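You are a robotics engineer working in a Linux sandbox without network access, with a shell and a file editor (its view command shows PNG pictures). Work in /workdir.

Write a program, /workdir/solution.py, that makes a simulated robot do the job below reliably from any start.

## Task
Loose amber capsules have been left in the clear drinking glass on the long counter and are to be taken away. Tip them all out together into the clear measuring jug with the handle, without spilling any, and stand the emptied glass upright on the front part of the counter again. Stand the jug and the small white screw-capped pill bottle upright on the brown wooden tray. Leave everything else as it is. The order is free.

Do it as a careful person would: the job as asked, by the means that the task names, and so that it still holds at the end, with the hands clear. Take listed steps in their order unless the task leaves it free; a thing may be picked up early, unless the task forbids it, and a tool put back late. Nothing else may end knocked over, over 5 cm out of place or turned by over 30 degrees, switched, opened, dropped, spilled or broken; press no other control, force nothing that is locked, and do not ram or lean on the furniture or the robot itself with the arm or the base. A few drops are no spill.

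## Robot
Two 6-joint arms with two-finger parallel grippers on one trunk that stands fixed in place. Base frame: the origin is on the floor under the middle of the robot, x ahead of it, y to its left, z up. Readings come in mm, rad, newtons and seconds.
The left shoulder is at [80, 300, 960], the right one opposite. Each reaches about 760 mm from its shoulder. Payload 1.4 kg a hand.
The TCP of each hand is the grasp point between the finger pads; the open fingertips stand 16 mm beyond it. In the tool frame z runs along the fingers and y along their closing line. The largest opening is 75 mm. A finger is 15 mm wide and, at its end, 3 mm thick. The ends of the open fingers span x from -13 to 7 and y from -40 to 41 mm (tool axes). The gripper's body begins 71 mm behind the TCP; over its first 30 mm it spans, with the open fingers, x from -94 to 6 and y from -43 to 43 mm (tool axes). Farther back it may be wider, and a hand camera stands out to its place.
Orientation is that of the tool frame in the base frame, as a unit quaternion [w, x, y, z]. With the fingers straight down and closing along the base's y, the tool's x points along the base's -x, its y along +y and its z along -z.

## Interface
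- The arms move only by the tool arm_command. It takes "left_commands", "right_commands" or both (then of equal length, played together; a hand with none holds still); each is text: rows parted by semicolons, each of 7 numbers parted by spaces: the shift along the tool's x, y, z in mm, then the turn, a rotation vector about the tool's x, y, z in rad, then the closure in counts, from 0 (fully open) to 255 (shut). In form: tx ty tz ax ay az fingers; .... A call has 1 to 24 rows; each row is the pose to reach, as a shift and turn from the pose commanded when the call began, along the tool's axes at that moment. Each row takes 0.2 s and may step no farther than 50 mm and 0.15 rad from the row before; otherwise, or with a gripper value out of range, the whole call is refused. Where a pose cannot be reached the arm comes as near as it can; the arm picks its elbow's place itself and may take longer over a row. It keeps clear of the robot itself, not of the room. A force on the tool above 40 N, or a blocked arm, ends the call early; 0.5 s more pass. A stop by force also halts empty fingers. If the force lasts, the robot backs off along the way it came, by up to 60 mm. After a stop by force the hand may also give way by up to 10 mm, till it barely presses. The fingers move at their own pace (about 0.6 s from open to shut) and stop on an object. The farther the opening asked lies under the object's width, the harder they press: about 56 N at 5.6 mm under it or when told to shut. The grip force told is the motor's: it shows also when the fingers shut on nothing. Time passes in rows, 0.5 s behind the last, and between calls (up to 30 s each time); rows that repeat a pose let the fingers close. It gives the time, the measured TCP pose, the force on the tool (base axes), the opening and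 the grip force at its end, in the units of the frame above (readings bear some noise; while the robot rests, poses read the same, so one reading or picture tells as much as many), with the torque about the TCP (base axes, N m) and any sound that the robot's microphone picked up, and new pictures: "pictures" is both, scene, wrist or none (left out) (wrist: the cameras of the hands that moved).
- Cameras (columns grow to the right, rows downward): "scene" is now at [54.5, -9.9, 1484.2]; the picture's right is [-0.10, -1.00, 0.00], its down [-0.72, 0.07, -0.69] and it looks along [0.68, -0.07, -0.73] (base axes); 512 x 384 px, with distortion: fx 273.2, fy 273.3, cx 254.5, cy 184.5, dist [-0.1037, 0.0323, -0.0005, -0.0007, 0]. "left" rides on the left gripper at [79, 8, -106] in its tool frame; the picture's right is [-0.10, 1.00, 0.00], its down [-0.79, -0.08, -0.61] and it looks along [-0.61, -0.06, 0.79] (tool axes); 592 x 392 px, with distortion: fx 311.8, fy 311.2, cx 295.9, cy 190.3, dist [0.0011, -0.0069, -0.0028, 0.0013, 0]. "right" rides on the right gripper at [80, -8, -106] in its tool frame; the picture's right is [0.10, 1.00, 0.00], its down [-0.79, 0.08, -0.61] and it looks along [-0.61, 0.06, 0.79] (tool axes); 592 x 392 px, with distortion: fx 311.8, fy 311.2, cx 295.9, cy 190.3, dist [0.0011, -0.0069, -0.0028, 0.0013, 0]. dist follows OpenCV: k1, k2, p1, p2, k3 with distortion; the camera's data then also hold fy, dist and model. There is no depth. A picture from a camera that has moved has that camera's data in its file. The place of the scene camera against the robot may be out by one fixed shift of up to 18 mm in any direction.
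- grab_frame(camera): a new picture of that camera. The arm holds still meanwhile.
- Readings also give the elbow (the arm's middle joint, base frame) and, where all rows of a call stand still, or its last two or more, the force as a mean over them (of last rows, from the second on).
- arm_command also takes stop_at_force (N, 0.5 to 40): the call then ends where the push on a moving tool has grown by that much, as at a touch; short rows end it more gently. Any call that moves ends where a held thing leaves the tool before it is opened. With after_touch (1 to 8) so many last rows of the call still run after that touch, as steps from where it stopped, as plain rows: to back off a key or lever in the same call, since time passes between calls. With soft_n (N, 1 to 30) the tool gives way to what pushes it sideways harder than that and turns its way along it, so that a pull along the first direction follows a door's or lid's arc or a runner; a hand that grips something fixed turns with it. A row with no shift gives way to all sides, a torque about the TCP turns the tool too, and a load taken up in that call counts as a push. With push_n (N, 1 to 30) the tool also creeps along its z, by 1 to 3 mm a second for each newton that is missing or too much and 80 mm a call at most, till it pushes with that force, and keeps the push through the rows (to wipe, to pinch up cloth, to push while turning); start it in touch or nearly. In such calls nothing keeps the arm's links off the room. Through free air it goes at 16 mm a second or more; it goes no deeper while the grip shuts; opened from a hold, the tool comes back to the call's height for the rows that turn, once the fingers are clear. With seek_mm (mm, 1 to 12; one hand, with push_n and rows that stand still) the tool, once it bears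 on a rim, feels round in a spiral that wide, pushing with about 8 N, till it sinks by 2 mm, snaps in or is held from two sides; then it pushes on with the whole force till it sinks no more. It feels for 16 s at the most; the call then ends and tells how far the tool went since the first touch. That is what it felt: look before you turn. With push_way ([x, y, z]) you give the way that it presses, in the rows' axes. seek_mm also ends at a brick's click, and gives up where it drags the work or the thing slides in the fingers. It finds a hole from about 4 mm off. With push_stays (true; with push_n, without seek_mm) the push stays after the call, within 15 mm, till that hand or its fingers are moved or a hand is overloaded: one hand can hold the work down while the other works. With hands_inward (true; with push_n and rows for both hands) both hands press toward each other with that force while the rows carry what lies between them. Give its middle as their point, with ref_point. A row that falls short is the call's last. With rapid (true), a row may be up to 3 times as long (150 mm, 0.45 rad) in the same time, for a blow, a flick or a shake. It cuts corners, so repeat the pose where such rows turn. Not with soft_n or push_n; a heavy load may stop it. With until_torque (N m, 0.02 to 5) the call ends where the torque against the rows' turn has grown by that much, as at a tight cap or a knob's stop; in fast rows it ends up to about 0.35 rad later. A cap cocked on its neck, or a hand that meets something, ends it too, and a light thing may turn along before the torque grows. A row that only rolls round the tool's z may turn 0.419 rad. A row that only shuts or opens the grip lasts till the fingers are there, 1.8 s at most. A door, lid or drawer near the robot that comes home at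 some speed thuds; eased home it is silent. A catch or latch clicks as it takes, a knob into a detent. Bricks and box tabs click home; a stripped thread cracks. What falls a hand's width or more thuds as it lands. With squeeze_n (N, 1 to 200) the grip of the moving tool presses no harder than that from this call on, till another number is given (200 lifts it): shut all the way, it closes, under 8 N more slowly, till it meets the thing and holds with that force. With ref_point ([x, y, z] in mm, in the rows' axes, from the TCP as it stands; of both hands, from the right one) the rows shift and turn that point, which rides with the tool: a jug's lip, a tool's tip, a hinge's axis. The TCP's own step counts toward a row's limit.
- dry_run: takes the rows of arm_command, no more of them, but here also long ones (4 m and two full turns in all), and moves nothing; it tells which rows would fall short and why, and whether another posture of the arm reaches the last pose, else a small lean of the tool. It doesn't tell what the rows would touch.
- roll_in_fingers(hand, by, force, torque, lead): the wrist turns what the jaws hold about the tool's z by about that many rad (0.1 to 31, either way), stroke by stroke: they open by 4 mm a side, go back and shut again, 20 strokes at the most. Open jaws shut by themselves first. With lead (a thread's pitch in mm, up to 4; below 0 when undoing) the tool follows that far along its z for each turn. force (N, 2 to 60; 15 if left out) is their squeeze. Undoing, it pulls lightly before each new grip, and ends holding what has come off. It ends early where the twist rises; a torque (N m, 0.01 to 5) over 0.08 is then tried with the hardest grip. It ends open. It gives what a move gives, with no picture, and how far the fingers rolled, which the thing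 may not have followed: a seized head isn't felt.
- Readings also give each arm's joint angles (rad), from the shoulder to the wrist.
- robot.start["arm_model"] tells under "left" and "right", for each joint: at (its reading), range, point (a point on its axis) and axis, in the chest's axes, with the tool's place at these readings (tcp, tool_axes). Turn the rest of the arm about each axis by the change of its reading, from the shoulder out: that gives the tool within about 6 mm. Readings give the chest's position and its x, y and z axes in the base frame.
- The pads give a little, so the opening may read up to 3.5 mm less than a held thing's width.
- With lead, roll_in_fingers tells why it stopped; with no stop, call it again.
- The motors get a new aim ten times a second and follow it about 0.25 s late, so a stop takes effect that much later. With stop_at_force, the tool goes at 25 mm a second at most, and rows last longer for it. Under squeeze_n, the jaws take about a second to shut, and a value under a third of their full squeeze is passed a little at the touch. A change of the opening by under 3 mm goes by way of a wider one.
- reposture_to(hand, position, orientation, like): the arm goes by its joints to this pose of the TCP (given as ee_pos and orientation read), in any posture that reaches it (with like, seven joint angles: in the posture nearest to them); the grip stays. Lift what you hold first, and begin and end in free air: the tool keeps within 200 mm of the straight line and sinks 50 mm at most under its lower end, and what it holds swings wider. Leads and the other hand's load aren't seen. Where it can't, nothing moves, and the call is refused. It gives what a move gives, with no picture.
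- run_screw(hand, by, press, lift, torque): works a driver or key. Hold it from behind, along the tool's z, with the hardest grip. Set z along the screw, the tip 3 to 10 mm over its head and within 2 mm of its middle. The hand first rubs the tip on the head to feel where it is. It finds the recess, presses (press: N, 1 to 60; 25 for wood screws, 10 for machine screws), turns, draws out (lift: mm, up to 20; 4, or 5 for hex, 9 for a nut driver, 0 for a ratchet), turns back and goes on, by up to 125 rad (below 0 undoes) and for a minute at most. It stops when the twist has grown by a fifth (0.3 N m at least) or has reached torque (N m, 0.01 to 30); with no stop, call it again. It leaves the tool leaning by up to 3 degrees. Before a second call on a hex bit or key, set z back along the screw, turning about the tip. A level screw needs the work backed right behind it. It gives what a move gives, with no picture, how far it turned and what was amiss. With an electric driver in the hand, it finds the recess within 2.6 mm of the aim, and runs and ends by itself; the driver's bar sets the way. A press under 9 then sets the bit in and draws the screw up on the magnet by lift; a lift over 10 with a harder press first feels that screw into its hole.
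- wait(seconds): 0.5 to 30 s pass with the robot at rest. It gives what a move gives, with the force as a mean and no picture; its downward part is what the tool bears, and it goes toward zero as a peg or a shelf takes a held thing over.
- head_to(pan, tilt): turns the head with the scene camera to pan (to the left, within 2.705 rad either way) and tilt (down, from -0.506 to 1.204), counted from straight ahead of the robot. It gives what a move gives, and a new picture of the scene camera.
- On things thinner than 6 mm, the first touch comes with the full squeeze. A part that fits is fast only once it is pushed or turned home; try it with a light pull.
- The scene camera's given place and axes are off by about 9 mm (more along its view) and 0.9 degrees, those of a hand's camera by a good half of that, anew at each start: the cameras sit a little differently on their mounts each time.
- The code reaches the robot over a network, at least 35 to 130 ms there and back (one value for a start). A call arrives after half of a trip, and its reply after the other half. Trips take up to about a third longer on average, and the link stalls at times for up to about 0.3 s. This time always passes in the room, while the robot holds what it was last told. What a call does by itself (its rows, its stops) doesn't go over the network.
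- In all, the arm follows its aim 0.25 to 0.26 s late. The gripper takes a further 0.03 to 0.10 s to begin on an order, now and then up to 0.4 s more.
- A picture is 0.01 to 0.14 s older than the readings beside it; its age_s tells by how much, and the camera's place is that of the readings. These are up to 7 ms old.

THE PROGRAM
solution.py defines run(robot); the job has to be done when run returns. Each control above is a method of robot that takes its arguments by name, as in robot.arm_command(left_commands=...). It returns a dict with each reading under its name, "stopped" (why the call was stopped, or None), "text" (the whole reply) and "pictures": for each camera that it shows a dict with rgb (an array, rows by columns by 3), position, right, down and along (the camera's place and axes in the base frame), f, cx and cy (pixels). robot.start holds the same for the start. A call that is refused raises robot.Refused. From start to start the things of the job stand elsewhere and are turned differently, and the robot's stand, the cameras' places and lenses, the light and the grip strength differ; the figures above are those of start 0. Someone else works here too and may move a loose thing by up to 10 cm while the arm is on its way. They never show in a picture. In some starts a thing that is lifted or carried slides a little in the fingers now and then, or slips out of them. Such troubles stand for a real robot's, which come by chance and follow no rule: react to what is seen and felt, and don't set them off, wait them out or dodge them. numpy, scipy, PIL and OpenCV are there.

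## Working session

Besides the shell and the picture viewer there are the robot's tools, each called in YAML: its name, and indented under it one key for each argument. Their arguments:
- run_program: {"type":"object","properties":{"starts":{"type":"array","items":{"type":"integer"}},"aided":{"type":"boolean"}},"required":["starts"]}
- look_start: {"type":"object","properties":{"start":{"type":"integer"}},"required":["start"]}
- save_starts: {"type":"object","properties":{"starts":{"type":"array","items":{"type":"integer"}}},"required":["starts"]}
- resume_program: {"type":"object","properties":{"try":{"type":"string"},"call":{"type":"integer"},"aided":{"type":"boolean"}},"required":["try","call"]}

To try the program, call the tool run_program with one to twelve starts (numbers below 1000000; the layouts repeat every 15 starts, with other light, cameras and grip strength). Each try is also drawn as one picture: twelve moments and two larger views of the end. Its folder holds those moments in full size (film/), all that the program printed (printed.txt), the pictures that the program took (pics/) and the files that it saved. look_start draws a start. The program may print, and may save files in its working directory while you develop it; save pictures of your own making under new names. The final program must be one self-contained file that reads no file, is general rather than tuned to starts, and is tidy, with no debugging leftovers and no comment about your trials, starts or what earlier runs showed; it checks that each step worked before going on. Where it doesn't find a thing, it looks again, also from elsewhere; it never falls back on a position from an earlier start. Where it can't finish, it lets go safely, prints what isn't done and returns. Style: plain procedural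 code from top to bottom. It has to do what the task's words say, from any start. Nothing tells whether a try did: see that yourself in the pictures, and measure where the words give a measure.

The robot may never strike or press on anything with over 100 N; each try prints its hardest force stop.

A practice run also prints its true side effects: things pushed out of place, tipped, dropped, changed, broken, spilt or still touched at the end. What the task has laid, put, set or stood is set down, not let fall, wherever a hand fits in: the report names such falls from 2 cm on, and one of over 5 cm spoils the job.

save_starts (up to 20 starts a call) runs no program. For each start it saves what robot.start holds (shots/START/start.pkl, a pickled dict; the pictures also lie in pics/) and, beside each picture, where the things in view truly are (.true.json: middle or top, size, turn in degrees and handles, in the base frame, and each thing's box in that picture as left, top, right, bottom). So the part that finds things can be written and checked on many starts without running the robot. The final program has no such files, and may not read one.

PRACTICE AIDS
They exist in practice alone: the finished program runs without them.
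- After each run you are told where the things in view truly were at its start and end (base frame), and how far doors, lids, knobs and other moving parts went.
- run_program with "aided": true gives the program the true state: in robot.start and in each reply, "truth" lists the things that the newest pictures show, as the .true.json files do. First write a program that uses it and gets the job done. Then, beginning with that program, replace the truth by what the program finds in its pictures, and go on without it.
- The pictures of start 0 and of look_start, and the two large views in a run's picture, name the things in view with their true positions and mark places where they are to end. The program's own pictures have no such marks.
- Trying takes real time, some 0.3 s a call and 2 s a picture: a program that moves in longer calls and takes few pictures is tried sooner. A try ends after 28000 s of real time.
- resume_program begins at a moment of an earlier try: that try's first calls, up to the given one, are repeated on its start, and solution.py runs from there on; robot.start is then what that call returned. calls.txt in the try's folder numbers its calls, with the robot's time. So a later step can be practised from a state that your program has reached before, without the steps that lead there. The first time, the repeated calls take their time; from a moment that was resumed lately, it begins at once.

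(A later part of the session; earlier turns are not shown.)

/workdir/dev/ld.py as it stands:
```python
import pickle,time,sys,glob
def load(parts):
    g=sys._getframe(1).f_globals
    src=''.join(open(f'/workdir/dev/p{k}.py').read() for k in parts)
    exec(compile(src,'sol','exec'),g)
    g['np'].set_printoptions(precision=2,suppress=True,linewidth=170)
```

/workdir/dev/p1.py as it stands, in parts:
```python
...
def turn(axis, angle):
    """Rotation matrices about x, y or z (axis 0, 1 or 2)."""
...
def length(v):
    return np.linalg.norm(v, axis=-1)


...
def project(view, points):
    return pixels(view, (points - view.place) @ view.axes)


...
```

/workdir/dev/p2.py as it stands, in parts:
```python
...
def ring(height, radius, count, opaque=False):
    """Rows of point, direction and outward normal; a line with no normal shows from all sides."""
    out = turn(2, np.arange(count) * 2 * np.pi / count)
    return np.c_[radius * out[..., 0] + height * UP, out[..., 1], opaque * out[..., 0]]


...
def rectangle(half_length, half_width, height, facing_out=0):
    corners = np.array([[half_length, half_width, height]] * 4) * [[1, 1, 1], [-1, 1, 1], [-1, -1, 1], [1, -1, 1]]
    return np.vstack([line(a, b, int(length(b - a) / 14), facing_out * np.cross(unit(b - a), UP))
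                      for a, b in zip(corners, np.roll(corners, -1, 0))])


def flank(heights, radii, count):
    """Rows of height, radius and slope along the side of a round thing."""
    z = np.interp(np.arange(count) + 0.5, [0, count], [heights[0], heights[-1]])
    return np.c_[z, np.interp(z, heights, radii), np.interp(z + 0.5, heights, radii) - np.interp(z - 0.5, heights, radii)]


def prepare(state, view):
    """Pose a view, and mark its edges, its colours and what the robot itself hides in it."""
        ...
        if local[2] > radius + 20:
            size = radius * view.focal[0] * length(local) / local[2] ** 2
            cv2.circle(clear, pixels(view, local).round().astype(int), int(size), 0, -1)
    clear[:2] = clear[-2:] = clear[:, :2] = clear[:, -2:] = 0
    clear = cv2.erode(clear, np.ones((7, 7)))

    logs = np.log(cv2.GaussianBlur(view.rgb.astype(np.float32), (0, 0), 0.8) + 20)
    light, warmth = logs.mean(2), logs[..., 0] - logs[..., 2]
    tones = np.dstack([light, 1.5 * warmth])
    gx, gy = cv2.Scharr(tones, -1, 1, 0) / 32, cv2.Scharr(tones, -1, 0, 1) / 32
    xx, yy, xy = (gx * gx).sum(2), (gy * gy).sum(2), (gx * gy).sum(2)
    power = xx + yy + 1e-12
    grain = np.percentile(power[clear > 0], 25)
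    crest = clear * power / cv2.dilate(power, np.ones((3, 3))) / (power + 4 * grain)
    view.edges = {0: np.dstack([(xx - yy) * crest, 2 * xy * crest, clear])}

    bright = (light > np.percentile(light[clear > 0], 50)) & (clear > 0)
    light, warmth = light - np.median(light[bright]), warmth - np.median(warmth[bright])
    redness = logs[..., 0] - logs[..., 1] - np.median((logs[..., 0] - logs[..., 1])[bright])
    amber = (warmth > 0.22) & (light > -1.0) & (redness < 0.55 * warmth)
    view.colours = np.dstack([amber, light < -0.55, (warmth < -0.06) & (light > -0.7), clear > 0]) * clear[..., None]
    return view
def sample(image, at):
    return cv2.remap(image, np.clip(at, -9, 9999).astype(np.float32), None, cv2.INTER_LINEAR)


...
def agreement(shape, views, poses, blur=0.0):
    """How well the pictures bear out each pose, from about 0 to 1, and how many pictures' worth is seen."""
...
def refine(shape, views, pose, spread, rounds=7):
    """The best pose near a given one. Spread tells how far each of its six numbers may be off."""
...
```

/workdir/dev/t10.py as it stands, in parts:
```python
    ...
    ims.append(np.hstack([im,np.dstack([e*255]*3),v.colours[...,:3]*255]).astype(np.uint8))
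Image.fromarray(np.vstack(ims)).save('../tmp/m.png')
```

View /workdir/tmp/m.png

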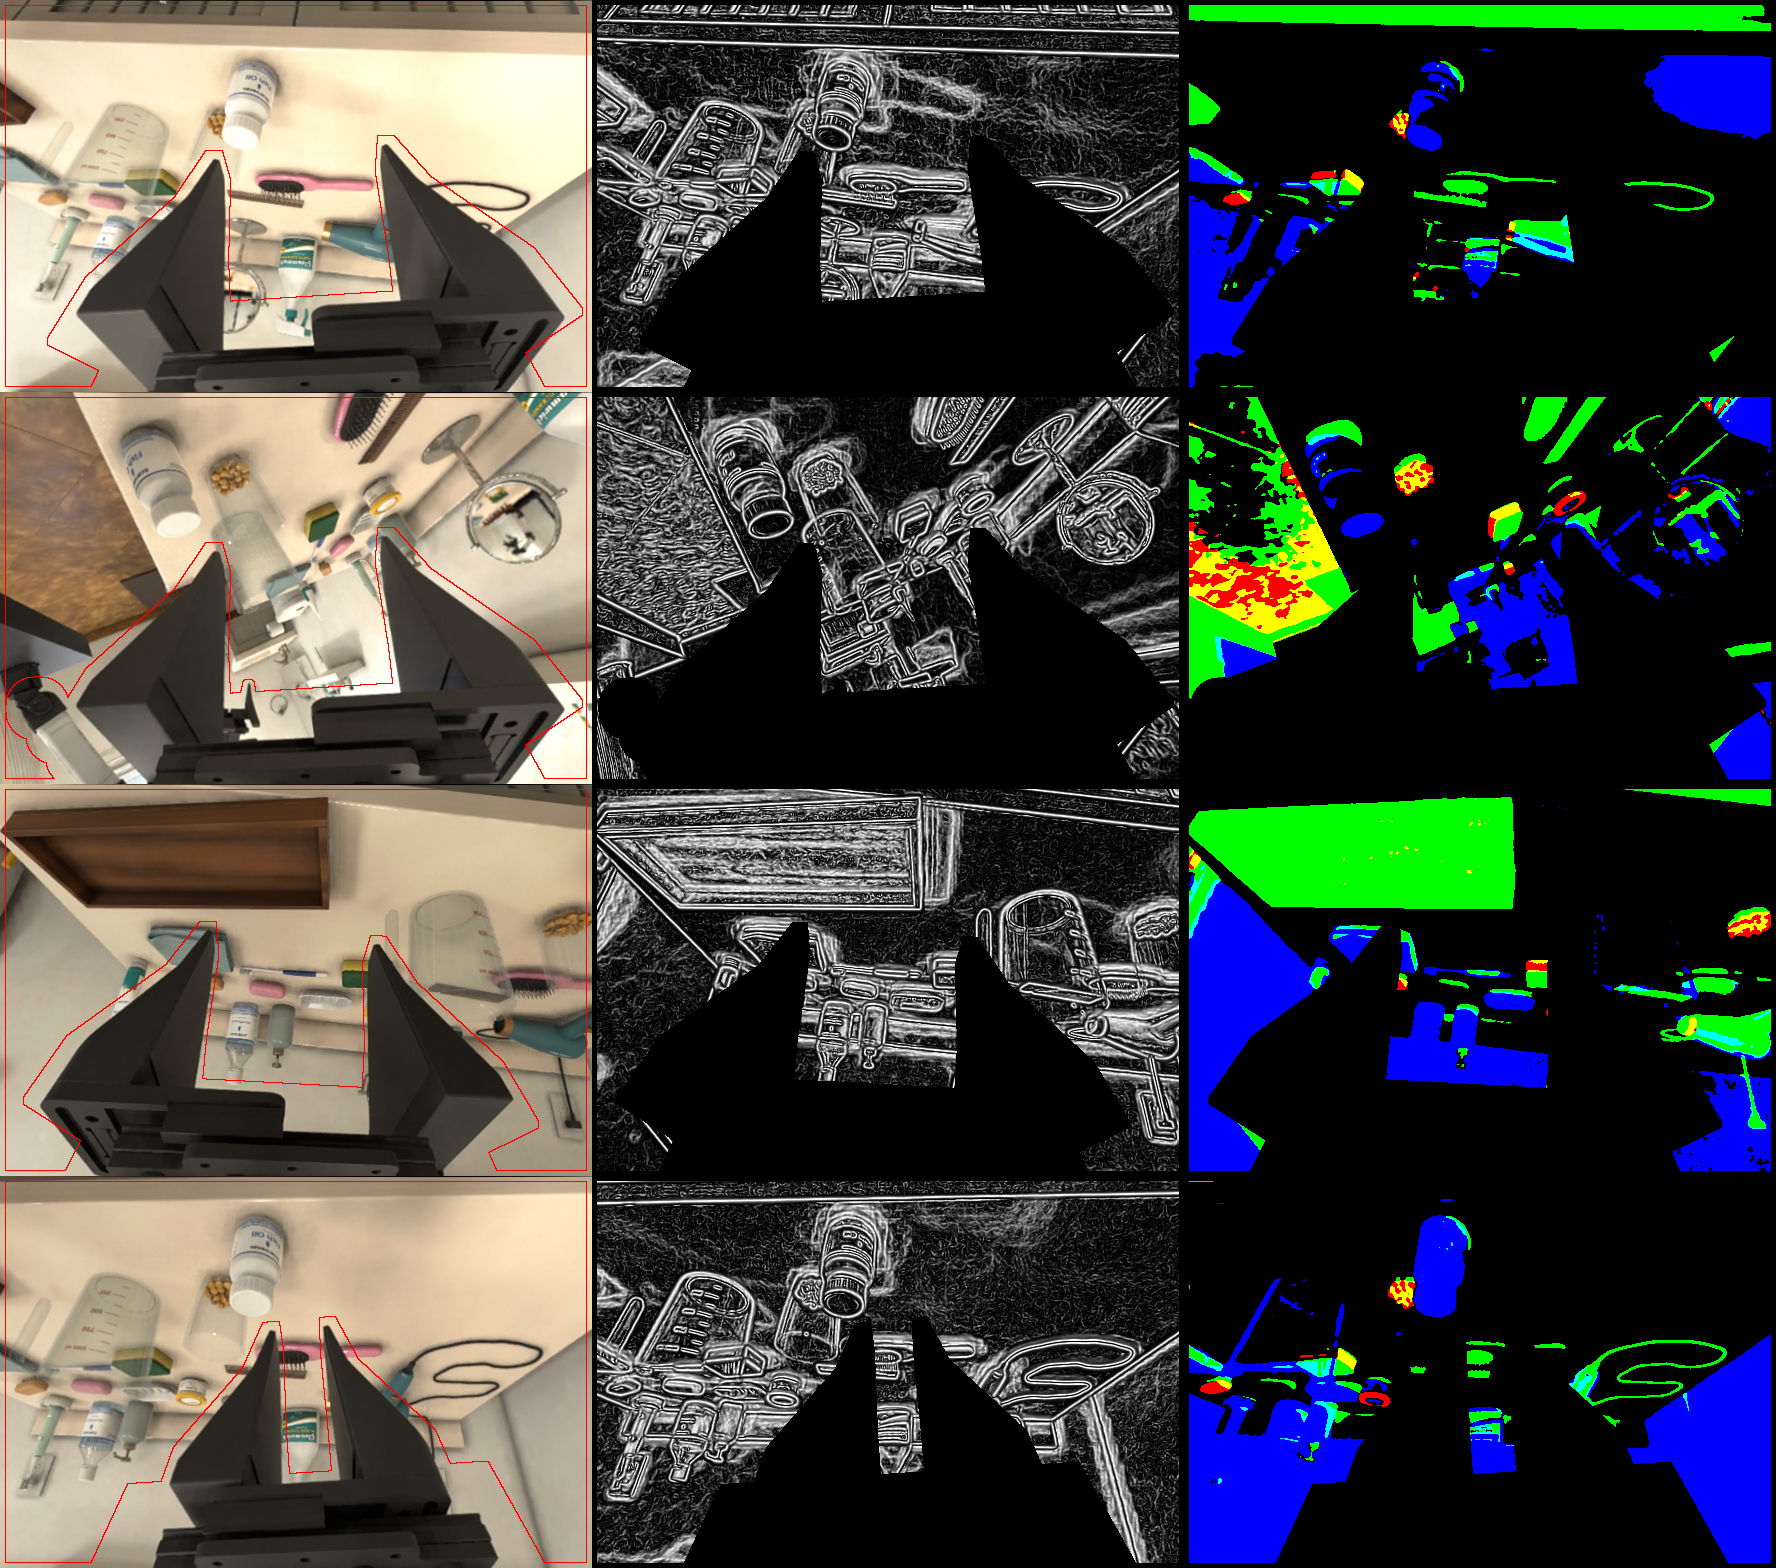

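```bash
cd /workdir/dev; python3 - <<'E'
import re
s=open('p2.py').read()
s=s.replace("""    tones = np.dstack([light, 1.5 * warmth])
""","""    tones = np.dstack([light, 1.5 * warmth])
    tones -= cv2.GaussianBlur(tones, (0, 0), 4.0)
""").replace("cv2.dilate(power, np.ones((3, 3)))","cv2.dilate(power, np.ones((5, 5)))")
open('p2.py','w').write(s)
E
cat > t11.py <<'E'
from ld import *
load('12')
import matplotlib; matplotlib.use('Agg'); import matplotlib.pyplot as plt
S,V=pickle.load(open('../tmp/S9.pkl','rb'))
for v in V: prepare(S,v)
def sh(lines=np.zeros((0,9)),fl=np.zeros((0,3))): return SimpleNamespace(lines=lines,flank=fl,tints=[])
def ev(v,P,T):
    a=project(v,P);t=project(v,P+T)-a;sh=a.shape[:-1]
    s=sample(v.edges[0],a.reshape(-1,sh[-1],2)).reshape(sh+(3,))*(((P-v.place)@v.axes)[...,2:]>30)
    return (s[...,0]*(t[...,1]**2-t[...,0]**2)-s[...,1]*2*t[...,0]*t[...,1])/((t**2).sum(-1)+1e-9),s[...,2]
fig,ax=plt.subplots(1,6,figsize=(18,9))
for k,(c,shape,H,Rm) in enumerate([([500,268],sh(ring(100,37,24),flank([26,100],[32.5,37.5],12)),110,45),([535,425],sh(ring(99,21,24),flank([5,58],[26,26],12)),110,35),([487,117],sh(ring(0,41,24),flank([10,140],[47,56],12)),160,70)]):
    pose=np.r_[c,860,0,0,0.];pose,sc,n=refine(shape,V,pose,np.array([8,8,0,0,0,0.]));print(pose,sc,n)
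    r,z=np.meshgrid(np.arange(12,Rm,.5),np.arange(-8,H,.5));a=np.arange(32)*2*np.pi/32;u=np.c_[np.cos(a),np.sin(a),0*a]
    e=w=e2=w2=0
    for v in V:
        if length(v.place-pose[:3])>480: continue
        C=pose[:3]+z[...,None]*UP
        x,y=ev(v,C[:,:,None]+r[...,None,None]*u,np.cross(UP,u));e=e+x.sum(-1);w=w+y.sum(-1)
        d=v.place-C;az=np.arctan2(d[...,1],d[...,0]);sl=0.07*(k!=1);h=np.arccos(np.clip((r+sl*d[...,2])/length(d[...,:2]),-1,1))
        for sg in (1,-1):
            uu=turn(2,az+sg*h)[...,0];x,y=ev(v,C+r[...,None]*uu,uu*sl+UP);e2=e2+x;w2=w2+y
    for j,m in enumerate((e/w,e2/w2)):
        A=ax[2*k+j];im=A.imshow(m,origin='lower',extent=[11.75,Rm-.25,-8.25,H-.25],aspect='auto');plt.colorbar(im,ax=A);A.grid(alpha=.2);A.set_yticks(range(0,H,10))
plt.tight_layout();plt.savefig('../tmp/m.png',dpi=90)
E
time python3 t11.py
```

```text
Traceback (most recent call last):
  File "/workdir/dev/t11.py", line 3, in <module>
    import matplotlib; matplotlib.use('Agg'); import matplotlib.pyplot as plt
    ^^^^^^^^^^^^^^^^^
ModuleNotFoundError: No module named 'matplotlib'

real	0m0.496s
user	0m0.673s
sys	0m0.036s
```

View /workdir/tmp/m.png

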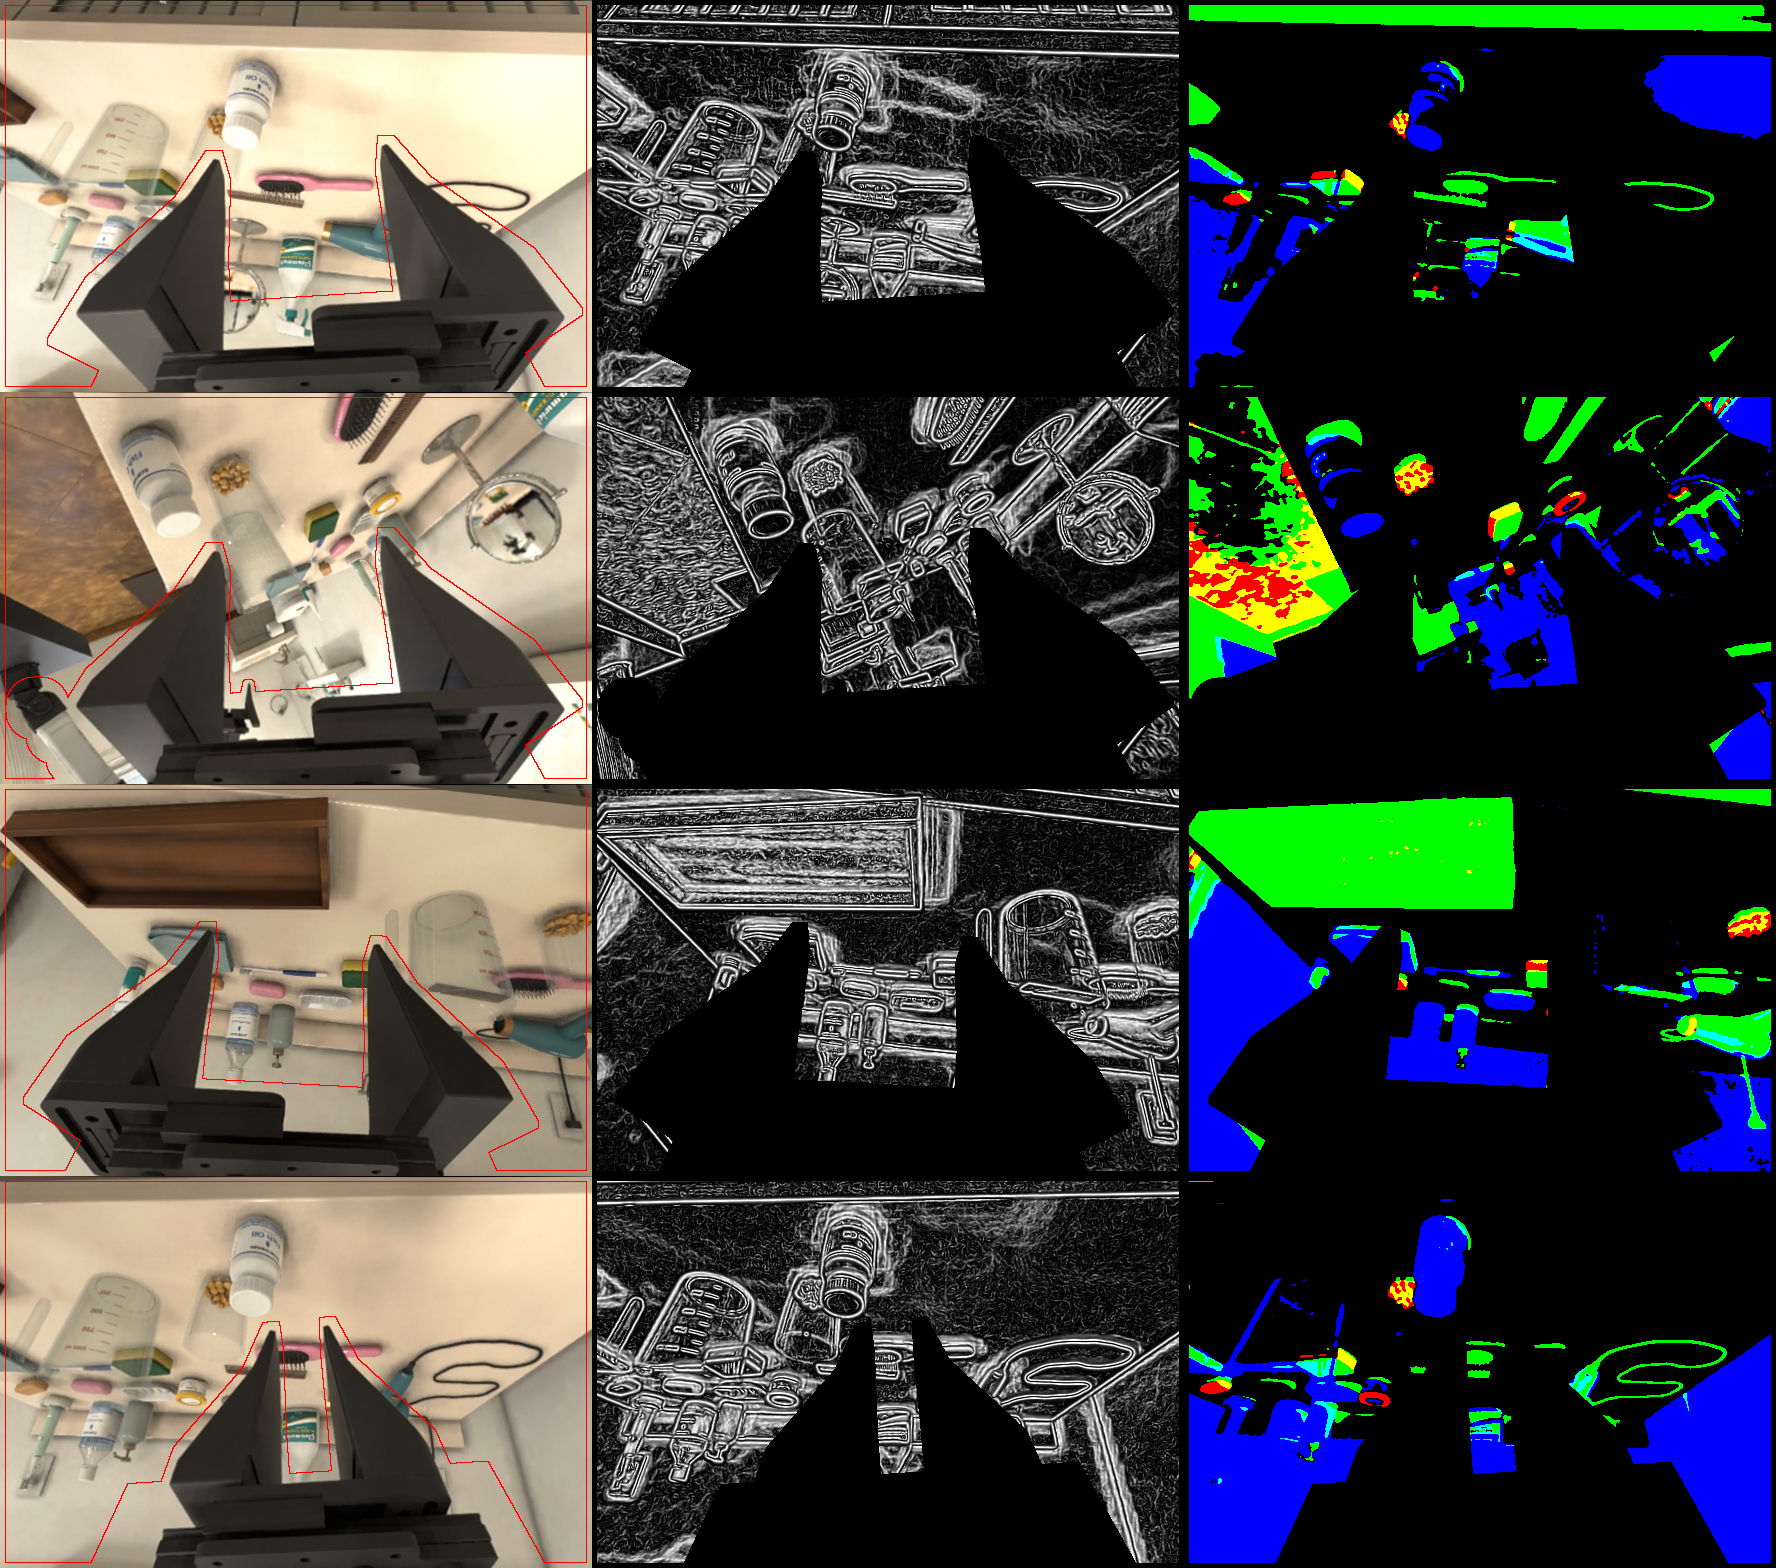

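```bash
cd /workdir/dev; cat >> ld.py <<'E'
def heat(m,x0,y0,step,k):
    import numpy as np,cv2
    im=cv2.applyColorMap((np.clip(m/m.max(),0,1)*255).astype(np.uint8)[::-1],cv2.COLORMAP_INFERNO)
    im=cv2.resize(im,None,fx=k*step,fy=k*step,interpolation=cv2.INTER_LINEAR);H,W=im.shape[:2]
    for x in range(-200,400,10):
        u=int((x-x0+step/2)*k)
        if 0<=u<W: im[::4,u]=200;cv2.putText(im,str(x),(u+1,H-3),0,.35,(255,255,255))
    for y in range(-200,400,10):
        v=H-1-int((y-y0+step/2)*k)
        if 0<=v<H: im[v,::4]=200;cv2.putText(im,str(y),(0,v),0,.35,(255,255,255))
    cv2.putText(im,'%.2f'%m.max(),(W-40,12),0,.4,(0,255,0));return im
def row(ims):
    import numpy as np
    H=max(i.shape[0] for i in ims);return np.hstack([np.pad(i,((H-i.shape[0],0),(0,4),(0,0))) for i in ims])
E
python3 - <<'E'
s=open('t11.py').read()
s=s.replace("import matplotlib; matplotlib.use('Agg'); import matplotlib.pyplot as plt\n","").replace("fig,ax=plt.subplots(1,6,figsize=(18,9))","ims=[]")
s=s[:s.index("        A=ax")]+"        ims.append(heat(m,12,-8,.5,5))\ncv2.imwrite('../tmp/m.png',row(ims))\n"
open('t11.py','w').write(s)
E
rm ../tmp/m.png; time python3 t11.py
```

```text
[495.72 254.8  860.     0.     0.     0.  ] 0.19598302103479537 34.34341
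[524.06 415.29 860.     0.     0.     0.  ] 0.2753361369367209 24.492512
[491.84 111.5  860.     0.     0.     0.  ] 0.303329138946811 45.3705Traceback (most recent call last):
  File "/workdir/dev/t11.py", line 18, in <module>
    x,y=ev(v,C[:,:,None]+r[...,None,None]*u,np.cross(UP,u));e=e+x.sum(-1);w=w+y.sum(-1)
        ~~^^^^^^^^^^^^^^^^^^^^^^^^^^^^^^^^^^^^^^^^^^^^^^^^^
  File "/workdir/dev/t11.py", line 8, in ev
    s=sample(v.edges[0],a.reshape(-1,sh[-1],2)).reshape(sh+(3,))*(((P-v.place)@v.axes)[...,2:]>30)
      ~~~~~~^^^^^^^^^^^^^^^^^^^^^^^^^^^^^^^^^^^
  File "sol", line 411, in sample
cv2.error: OpenCV(4.12.0) /io/opencv/modules/imgproc/src/imgwarp.cpp:1713: error: (-215:Assertion failed) dst.cols < SHRT_MAX && dst.rows < SHRT_MAX && src.cols < SHRT_MAX && src.rows < SHRT_MAX in function 'remap'


real	0m16.224s
user	0m14.242s
sys	0m2.419s
```

View /workdir/tmp/m.png

```text
The path /workdir/tmp/m.png does not exist. Please provide a valid path.
```

```bash
cd /workdir/dev; sed -i 's/a.reshape(-1,sh\[-1\],2)/a.reshape(sh[0],-1,2)/' t11.py; time python3 t11.py
```

```text
[495.72 254.8  860.     0.     0.     0.  ] 0.19598302103479537 34.34341
[524.06 415.29 860.     0.     0.     0.  ] 0.2753361369367209 24.492512
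[491.84 111.5  860.     0.     0.     0.  ] 0.303329138946811 45.3705
real	0m42.466s
user	0m34.077s
sys	0m5.227s
```

View /workdir/tmp/m.png

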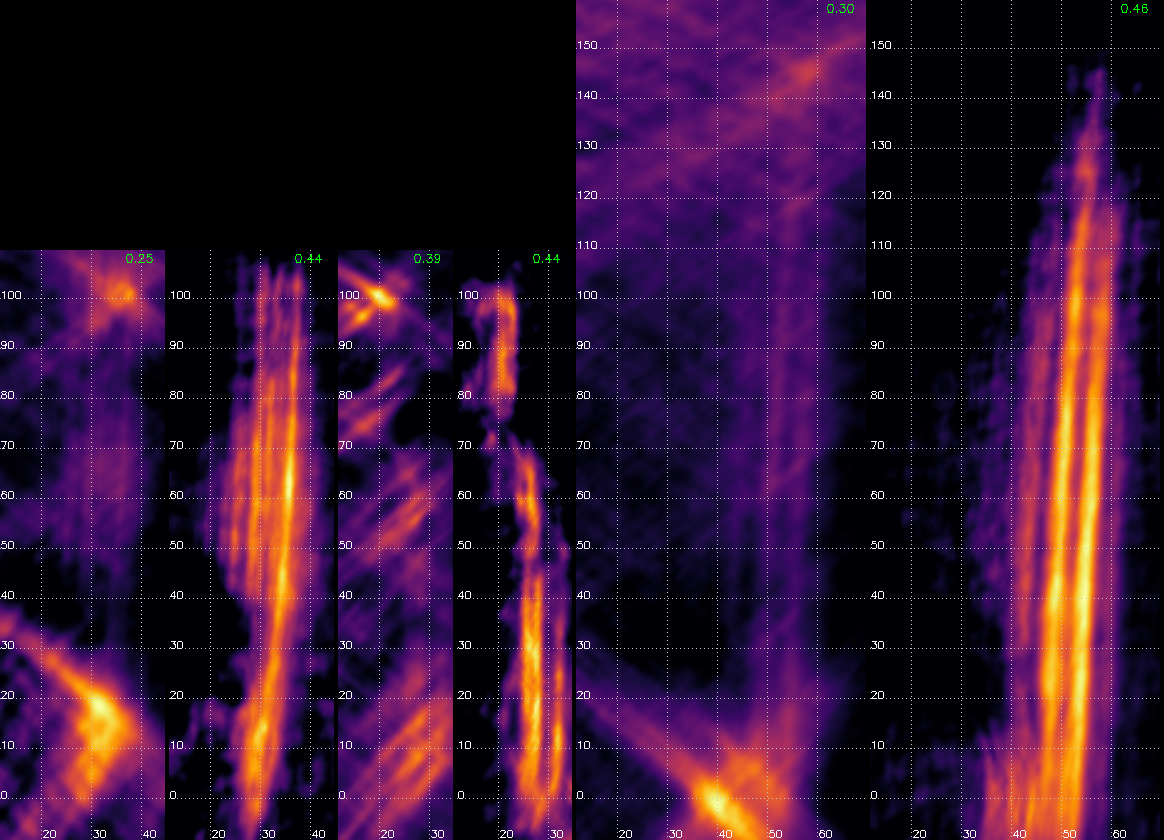

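```bash
cd /workdir/dev; cat >> ld.py <<'E'
def crop(g,v,shape,pose,size=300,contrast=1.0,draw=True,centre=50,span=95):
    import numpy as np,cv2
    c=pose[:3]+g['pose_axes'](pose)[:,2]*centre;uv=g['project'](v,c);loc=(c-v.place)@v.axes;h=span*v.focal[0]/max(loc[2],30);k=size/2/h
    M=np.array([[k,0,size/2-k*uv[0]],[0,k,size/2-k*uv[1]]])
    im=cv2.warpAffine(v.rgb,M,(size,size),flags=cv2.INTER_CUBIC).astype(np.float32)
    if contrast!=1: m=np.median(im.reshape(-1,3),0);im=(im-m)*contrast+150
    im=np.clip(im,0,255).astype(np.uint8)
    if draw:
        P,T,ok=g['outline'](shape,v,pose[None,:3],g['pose_axes'](pose[None]))
        for p in g['pixels'](v,P[0][ok[0]]): cv2.circle(im,tuple(np.clip((p@M[:,:2].T+M[:,2])*8,-1e6,1e6).astype(int)),7,(255,0,0),-1,cv2.LINE_AA,3)
    return im[::-1,::-1].copy()
def sheet(ims,cols,name='/workdir/tmp/m.png'):
    import numpy as np,cv2
    ims=list(ims)+[0*ims[0]]*(-len(ims)%cols)
    cv2.imwrite(name,np.vstack([np.hstack(ims[k:k+cols]) for k in range(0,len(ims),cols)])[...,::-1])
E
cat > t12.py <<'E'
from ld import *
load('12')
S,V=pickle.load(open('../tmp/S9.pkl','rb'))
for v in V: prepare(S,v)
def sh(lines=np.zeros((0,9)),fl=np.zeros((0,3))): return SimpleNamespace(lines=lines,flank=fl,tints=[])
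pose,sc,n=refine(sh(ring(0,40.5,40)),V,np.r_[490,111,860,0,0,0.],np.array([5,5,0,0,0,0.]));print(pose,sc)
shape=sh(np.vstack([ring(0,40.5,16),ring(145,58,24)]),flank([10,140],[46.5,56],6))
sc=[(agreement(shape,[v],pose[None])[1][0]>.72)/length(v.place-pose[:3]) for v in V]
o=np.argsort(sc)[::-1][:12]
sheet([crop(globals(),V[i],shape,pose,380,2.5,True,70,125) for i in o],4)
E
python3 t12.py
```

```text
[491.11 112.68 860.     0.     0.     0.  ] 0.29274390151594887
```

View /workdir/tmp/m.png

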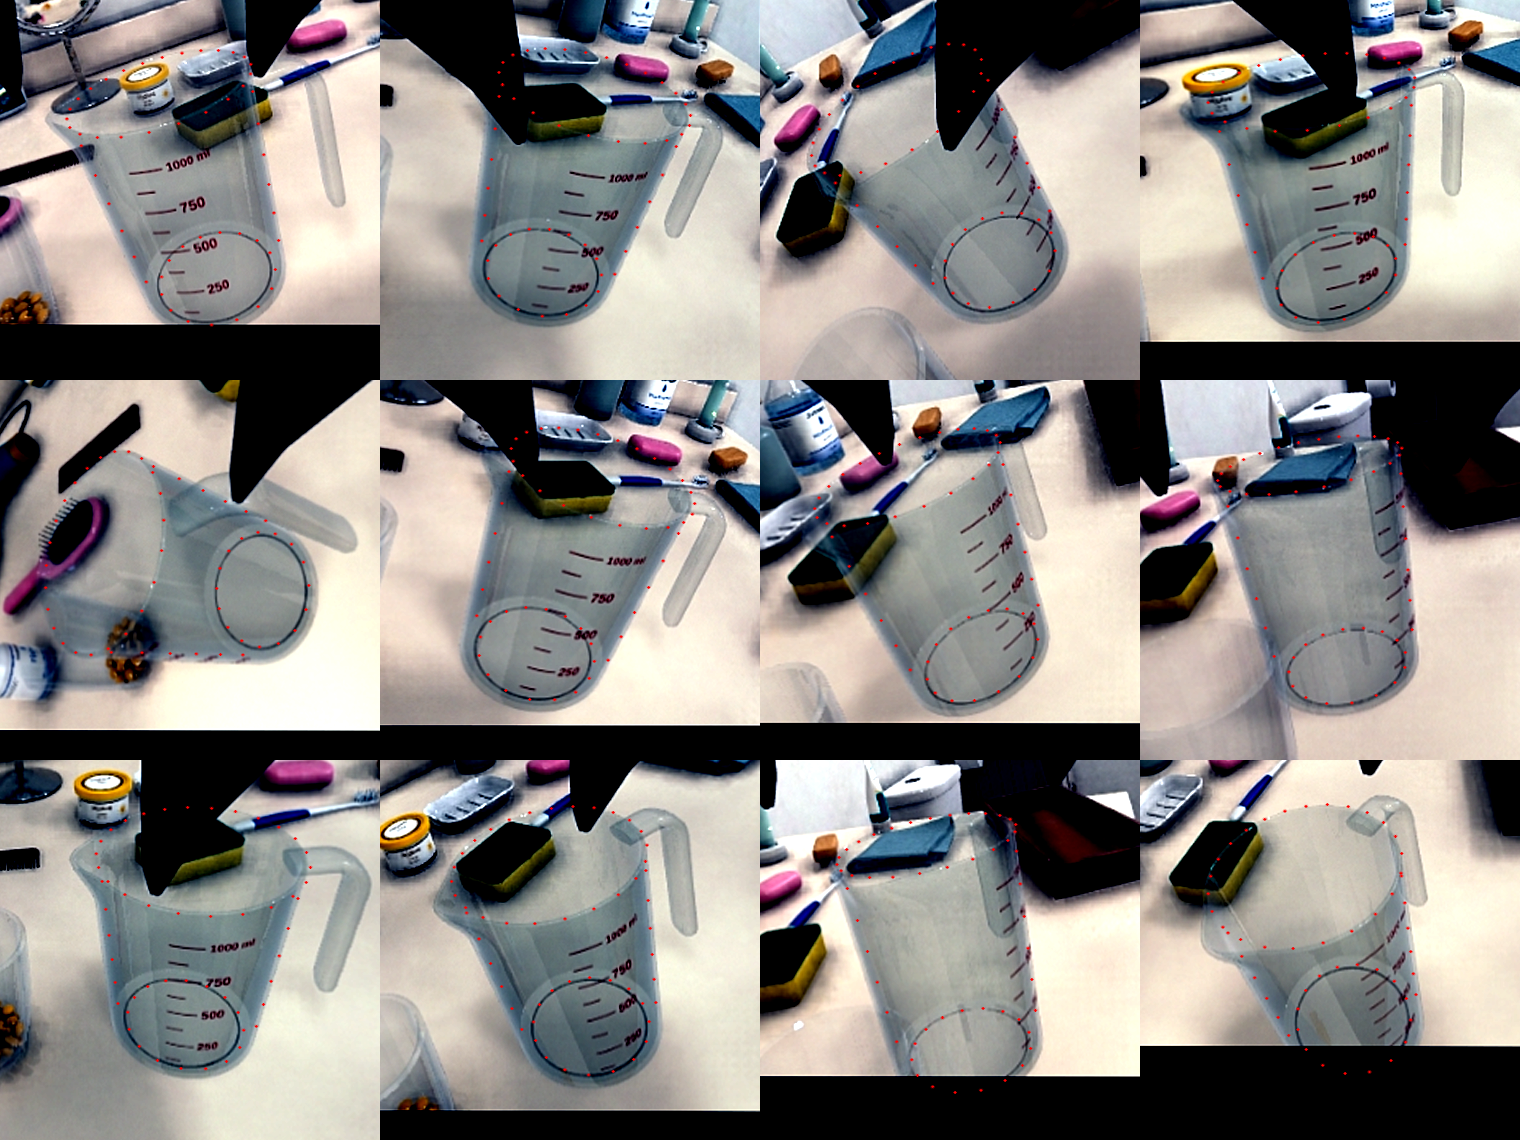

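```bash
cd /workdir/dev; cat > t11.py <<'E'
from ld import *
load('12')
S,V=pickle.load(open('../tmp/S9.pkl','rb'))
for v in V: prepare(S,v)
def sh(lines=np.zeros((0,9)),fl=np.zeros((0,3))): return SimpleNamespace(lines=lines,flank=fl,tints=[])
def ev(v,P,T):
    a=project(v,P);t=project(v,P+T)-a;sh=a.shape[:-1]
    s=sample(v.edges[0],a.reshape(sh[0],-1,2)).reshape(sh+(3,))*(((P-v.place)@v.axes)[...,2:]>30)
    return (s[...,0]*(t[...,1]**2-t[...,0]**2)-s[...,1]*2*t[...,0]*t[...,1])/((t**2).sum(-1)+1e-9),s[...,2]
ims=[]
for k,(c,shape,H,Rm) in enumerate([([496,255],sh(ring(100,37,12),flank([10,26,42,100],[30,32.2,34,37.5],24)),110,45),([489,114],sh(ring(145,58,12),flank([10,120],[49.5,57],24)),160,70)]):
    pose=np.r_[c,860,0,0,0.];pose,sc,n=refine(shape,V,pose,np.array([4,4,0,0,0,0.]));print(pose,sc,n)
    r,z=np.meshgrid(np.arange(22,Rm,.5),np.arange(-8,H,.5));a=np.arange(32)*2*np.pi/32;u=np.c_[np.cos(a),np.sin(a),0*a]
    e=w=e2=w2=0
    for v in V:
        if length(v.place-pose[:3])>400: continue
        C=pose[:3]+z[...,None]*UP
        x,y=ev(v,C[:,:,None]+r[...,None,None]*u,np.cross(UP,u));e=e+x.sum(-1);w=w+y.sum(-1)
        d=v.place-C;az=np.arctan2(d[...,1],d[...,0]);sl=0.07;h=np.arccos(np.clip((r+sl*d[...,2])/length(d[...,:2]),-1,1))
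        for sg in (1,-1):
            uu=turn(2,az+sg*h)[...,0];x,y=ev(v,C+r[...,None]*uu,uu*sl+UP);e2=e2+x;w2=w2+y
    for j,m in enumerate((e/w,e2/w2)): ims.append(heat(m,22,-8,.5,5))
# handle: vertical edges over the plane
x,y=np.meshgrid(np.arange(-40,40,.5),np.arange(70,120,.5));Rz=turn(2,(-101+1.4)*DEG)
e=w=0
for v in V:
    if length(v.place-pose[:3])>450: continue
    for z in range(55,115,10):
        a,b=ev(v,pose[:3]+np.dstack([y,x,0*x+z])@Rz.T,UP);e=e+a;w=w+b
hs=[heat(e/w,-40,70,.5,5)]
# tray
tray=sh(np.vstack([rectangle(180,68,34),rectangle(180,68,0,1)]))
tp,sc,n=refine(tray,V,np.r_[465,-305,860,0,0,-67*DEG],np.array([10,10,2,0,0,.04]),10);print(tp,tp[5]/DEG,sc)
Rz=turn(2,tp[5])
for ax,half in((1,68),(0,180)):
    d,z=np.meshgrid(np.arange(half-30,half+12,.5),np.arange(-8,44,.5));e=w=0
    for v in V:
        for sg in(1,-1):
            for t in np.linspace(-.7,.7,7):
                P=np.dstack([0*d+t*180,sg*d,z] if ax else [sg*d,0*d+t*68,z])
                a,b=ev(v,tp[:3]+P@Rz.T,Rz[:,1-ax]);e=e+a;w=w+b
    hs.append(heat(e/w,half-30,-8,.5,5))
W=max(h.shape[1] for h in hs)
ims.append(np.vstack([np.pad(h,((0,4),(0,W-h.shape[1]),(0,0))) for h in hs]))
cv2.imwrite('../tmp/m.png',row(ims))
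E
python3 t11.py
```

```text
[495.13 255.04 860.     0.     0.     0.  ] 0.2388544923387551 32.985973
[491.87 114.69 860.     0.     0.     0.  ] 0.42297310308662794 46.2807
[ 462.9  -302.25  857.46    0.      0.     -1.16] -66.57218710570025 0.3698486774464299
```

View /workdir/tmp/m.png

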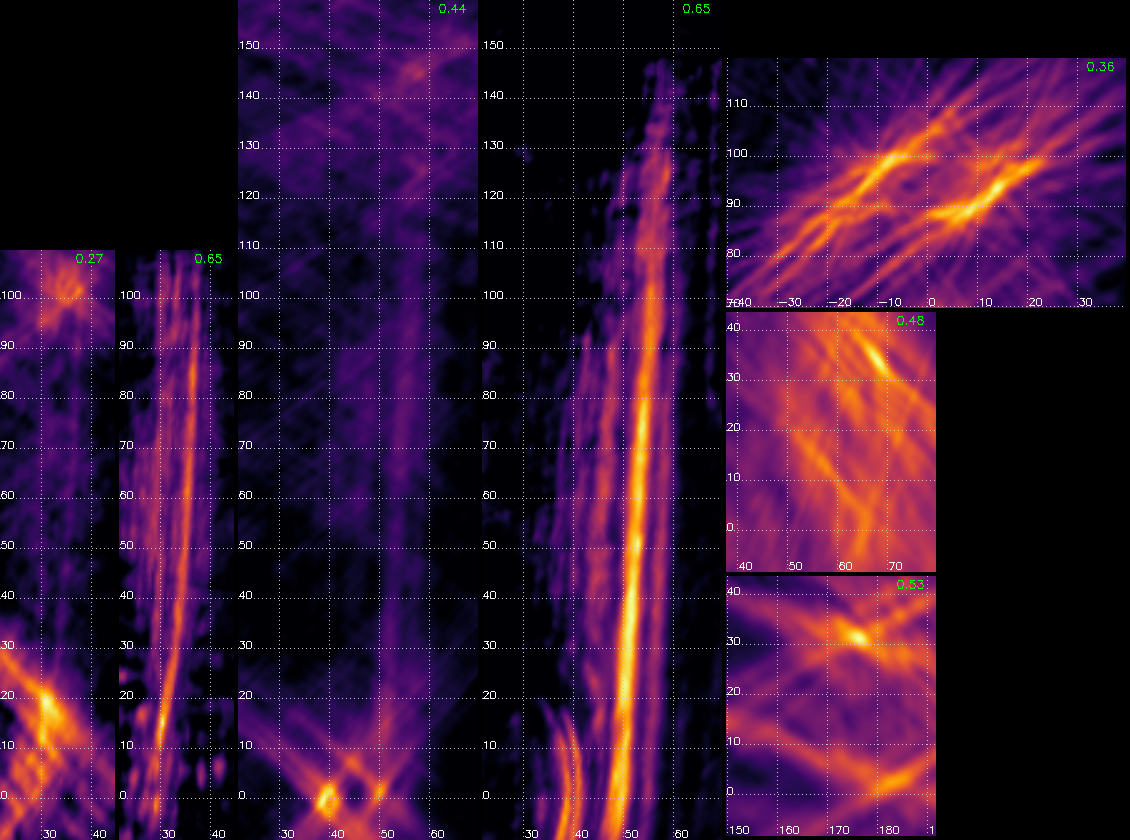

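```bash
cd /workdir/dev; cat > t12.py <<'E'
from ld import *
load('12')
def sh(lines=np.zeros((0,9)),fl=np.zeros((0,3))): return SimpleNamespace(lines=lines,flank=fl,tints=[])
tray=sh(np.vstack([rectangle(180,68,34),rectangle(180,68,0,1)]))
ims=[]
for s,p in((9,[465,-305,-67]),(0,[510,-315,-79])):
    S,V=pickle.load(open(f'../tmp/S{s}.pkl','rb'))
    for v in V: prepare(S,v)
    tp,sc,n=refine(tray,V,np.r_[p[:2],860,0,0,p[2]*DEG],np.array([10,10,0,0,0,.04]),12);print(tp,tp[5]/DEG,sc)
    sc=[(agreement(tray,[v],tp[None])[1][0]>.6)/length(v.place-tp[:3]) for v in V]
    for i in np.argsort(sc)[::-1][:3]:
        V[i].rgb=(255*(V[i].rgb/255)**.5).astype(np.uint8);ims.append(crop(globals(),V[i],tray,tp,560,1,True,15,200)[70:-70])
sheet(ims,3)
E
python3 t12.py
```

```text
[ 459.75 -299.24  860.      0.      0.     -1.16] -66.6500546688572 0.351357406561476
[ 505.34 -310.75  860.      0.      0.     -1.37] -78.6020306898671 0.35368418885483816
```

View /workdir/tmp/m.png

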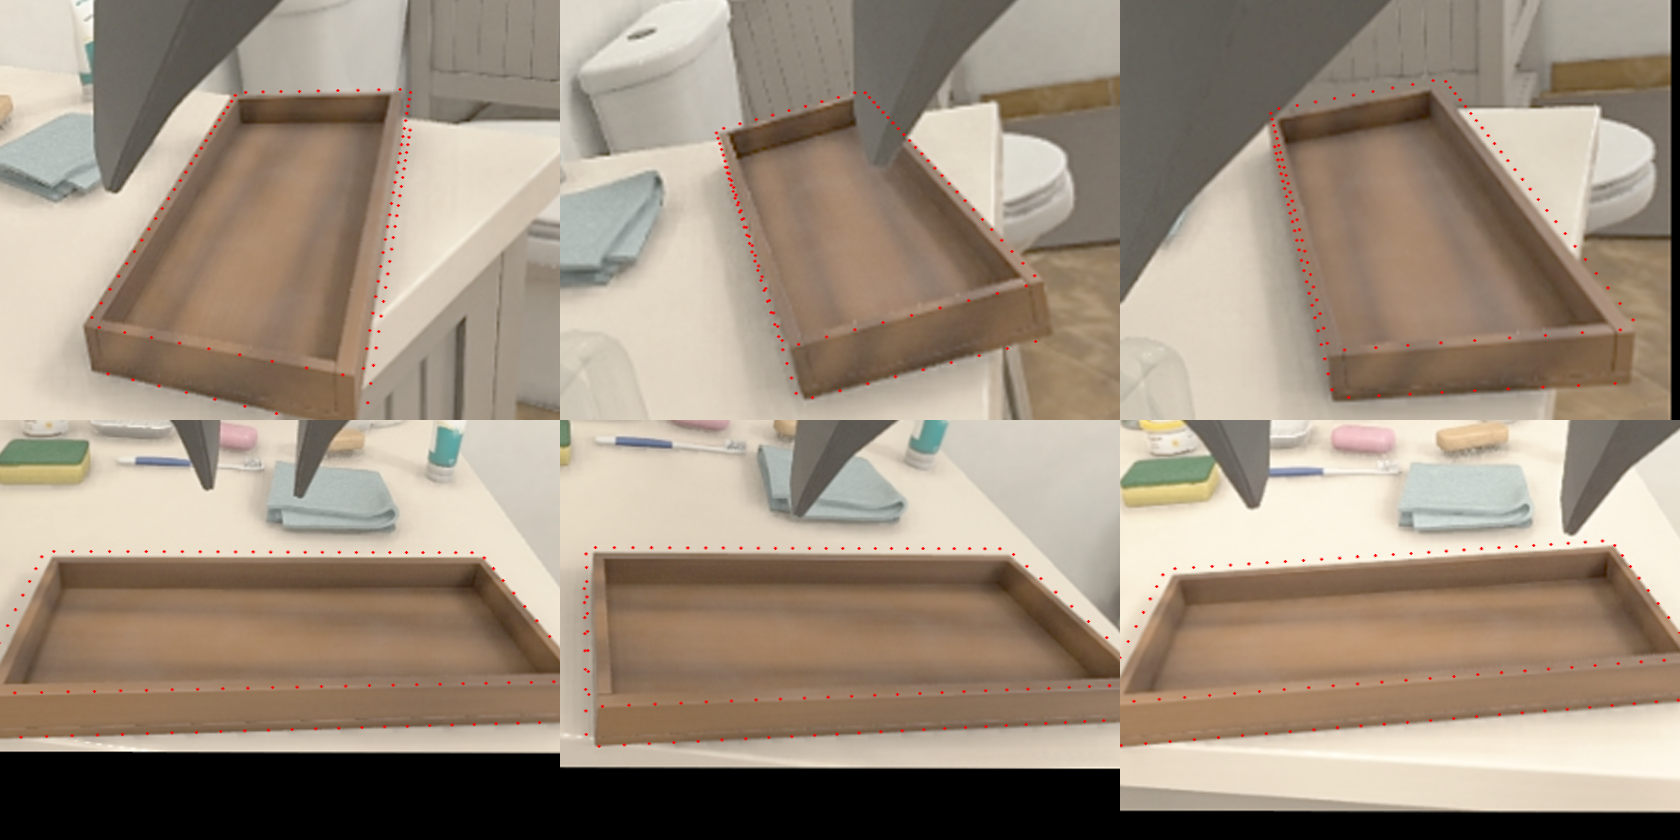

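```bash
cd /workdir/dev; cat > t13.py <<'E'
from ld import *
load('12')
from scipy.optimize import minimize
def sh(lines=np.zeros((0,9)),fl=np.zeros((0,3))): return SimpleNamespace(lines=lines,flank=fl,tints=[])
hs=[]
for s,p in((9,[462,-301,-66.6]),(0,[505,-313,-78.6]),(12,[540,-355,90]),(13,[490,-270,-99])):
    S,V=pickle.load(open(f'../tmp/S{s}.pkl','rb'))
    for v in V:
        prepare(S,v);g=cv2.GaussianBlur(v.rgb.mean(2).astype(np.float32),(0,0),1.0)**.5;gx,gy=cv2.Scharr(g,-1,1,0)/32,cv2.Scharr(g,-1,0,1)/32;m=np.hypot(gx,gy)+1e-6;c=v.edges[0][...,2]
        v.edges={0:np.dstack([(gx*gx-gy*gy)/m*c,2*gx*gy/m*c,c])}
    base=np.vstack([rectangle(180,68,34),rectangle(180,68,0,1)])
    def f(x,bl):
        l=base.copy();l[:,:3]*=x[3:6]/[180,68,34]
        return -agreement(sh(l),V,np.r_[x[:2],860+x[6],0,0,x[2]/200][None],bl)[0][0]
    x=np.r_[p[:2],p[2]*DEG*200,180,68,32,0]
    for bl in(6,3,1,0): x=minimize(f,x,args=(bl,),method='Nelder-Mead',options=dict(initial_simplex=np.vstack([x,x+np.eye(7)*(1+bl/2)]),maxfev=350)).x
    print(s,x[:2],x[2]/200/DEG,x[3:],f(x,0))
    if s in (9,0):
      Rz=turn(2,x[2]/200)
      for v in V: prepare(S,v)
      for ax,half in((1,68),(0,180)):
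        d,z=np.meshgrid(np.arange(half-30,half+12,.5),np.arange(-8,44,.5));e=w=0
        for v in V:
          for sg in(1,-1):
            for t in np.linspace(-.7,.7,7):
                P=np.r_[x[:2],860]+np.dstack([0*d+t*180,sg*d,z] if ax else [sg*d,0*d+t*68,z])@Rz.T
                a=project(v,P);t=project(v,P+Rz[:,1-ax])-a;q=sample(v.edges[0],a)
                e=e+(q[...,0]*(t[...,1]**2-t[...,0]**2)-q[...,1]*2*t[...,0]*t[...,1])/((t**2).sum(-1)+1e-9);w=w+q[...,2]
        hs.append(heat(e/w-(e/w).min(),half-30,-8,.5,7))
cv2.imwrite('../tmp/m.png',row(hs))
E
python3 t13.py
```

```text
9 [ 460.82 -296.05] -66.53758940247053 [178.15  67.32  32.03   0.22] -0.7070365065329719
0 [ 505.37 -312.52] -79.15619280474696 [178.35  66.97  31.88  -2.36] -0.7374431276271511
12 [ 518.93 -358.92] 89.605814823112 [178.07  66.96  31.09   0.51] -0.803252410769743
13 [ 480.84 -270.65] -99.38095217054149 [177.74  66.38  32.49  -3.81] -0.7568722519309135
```

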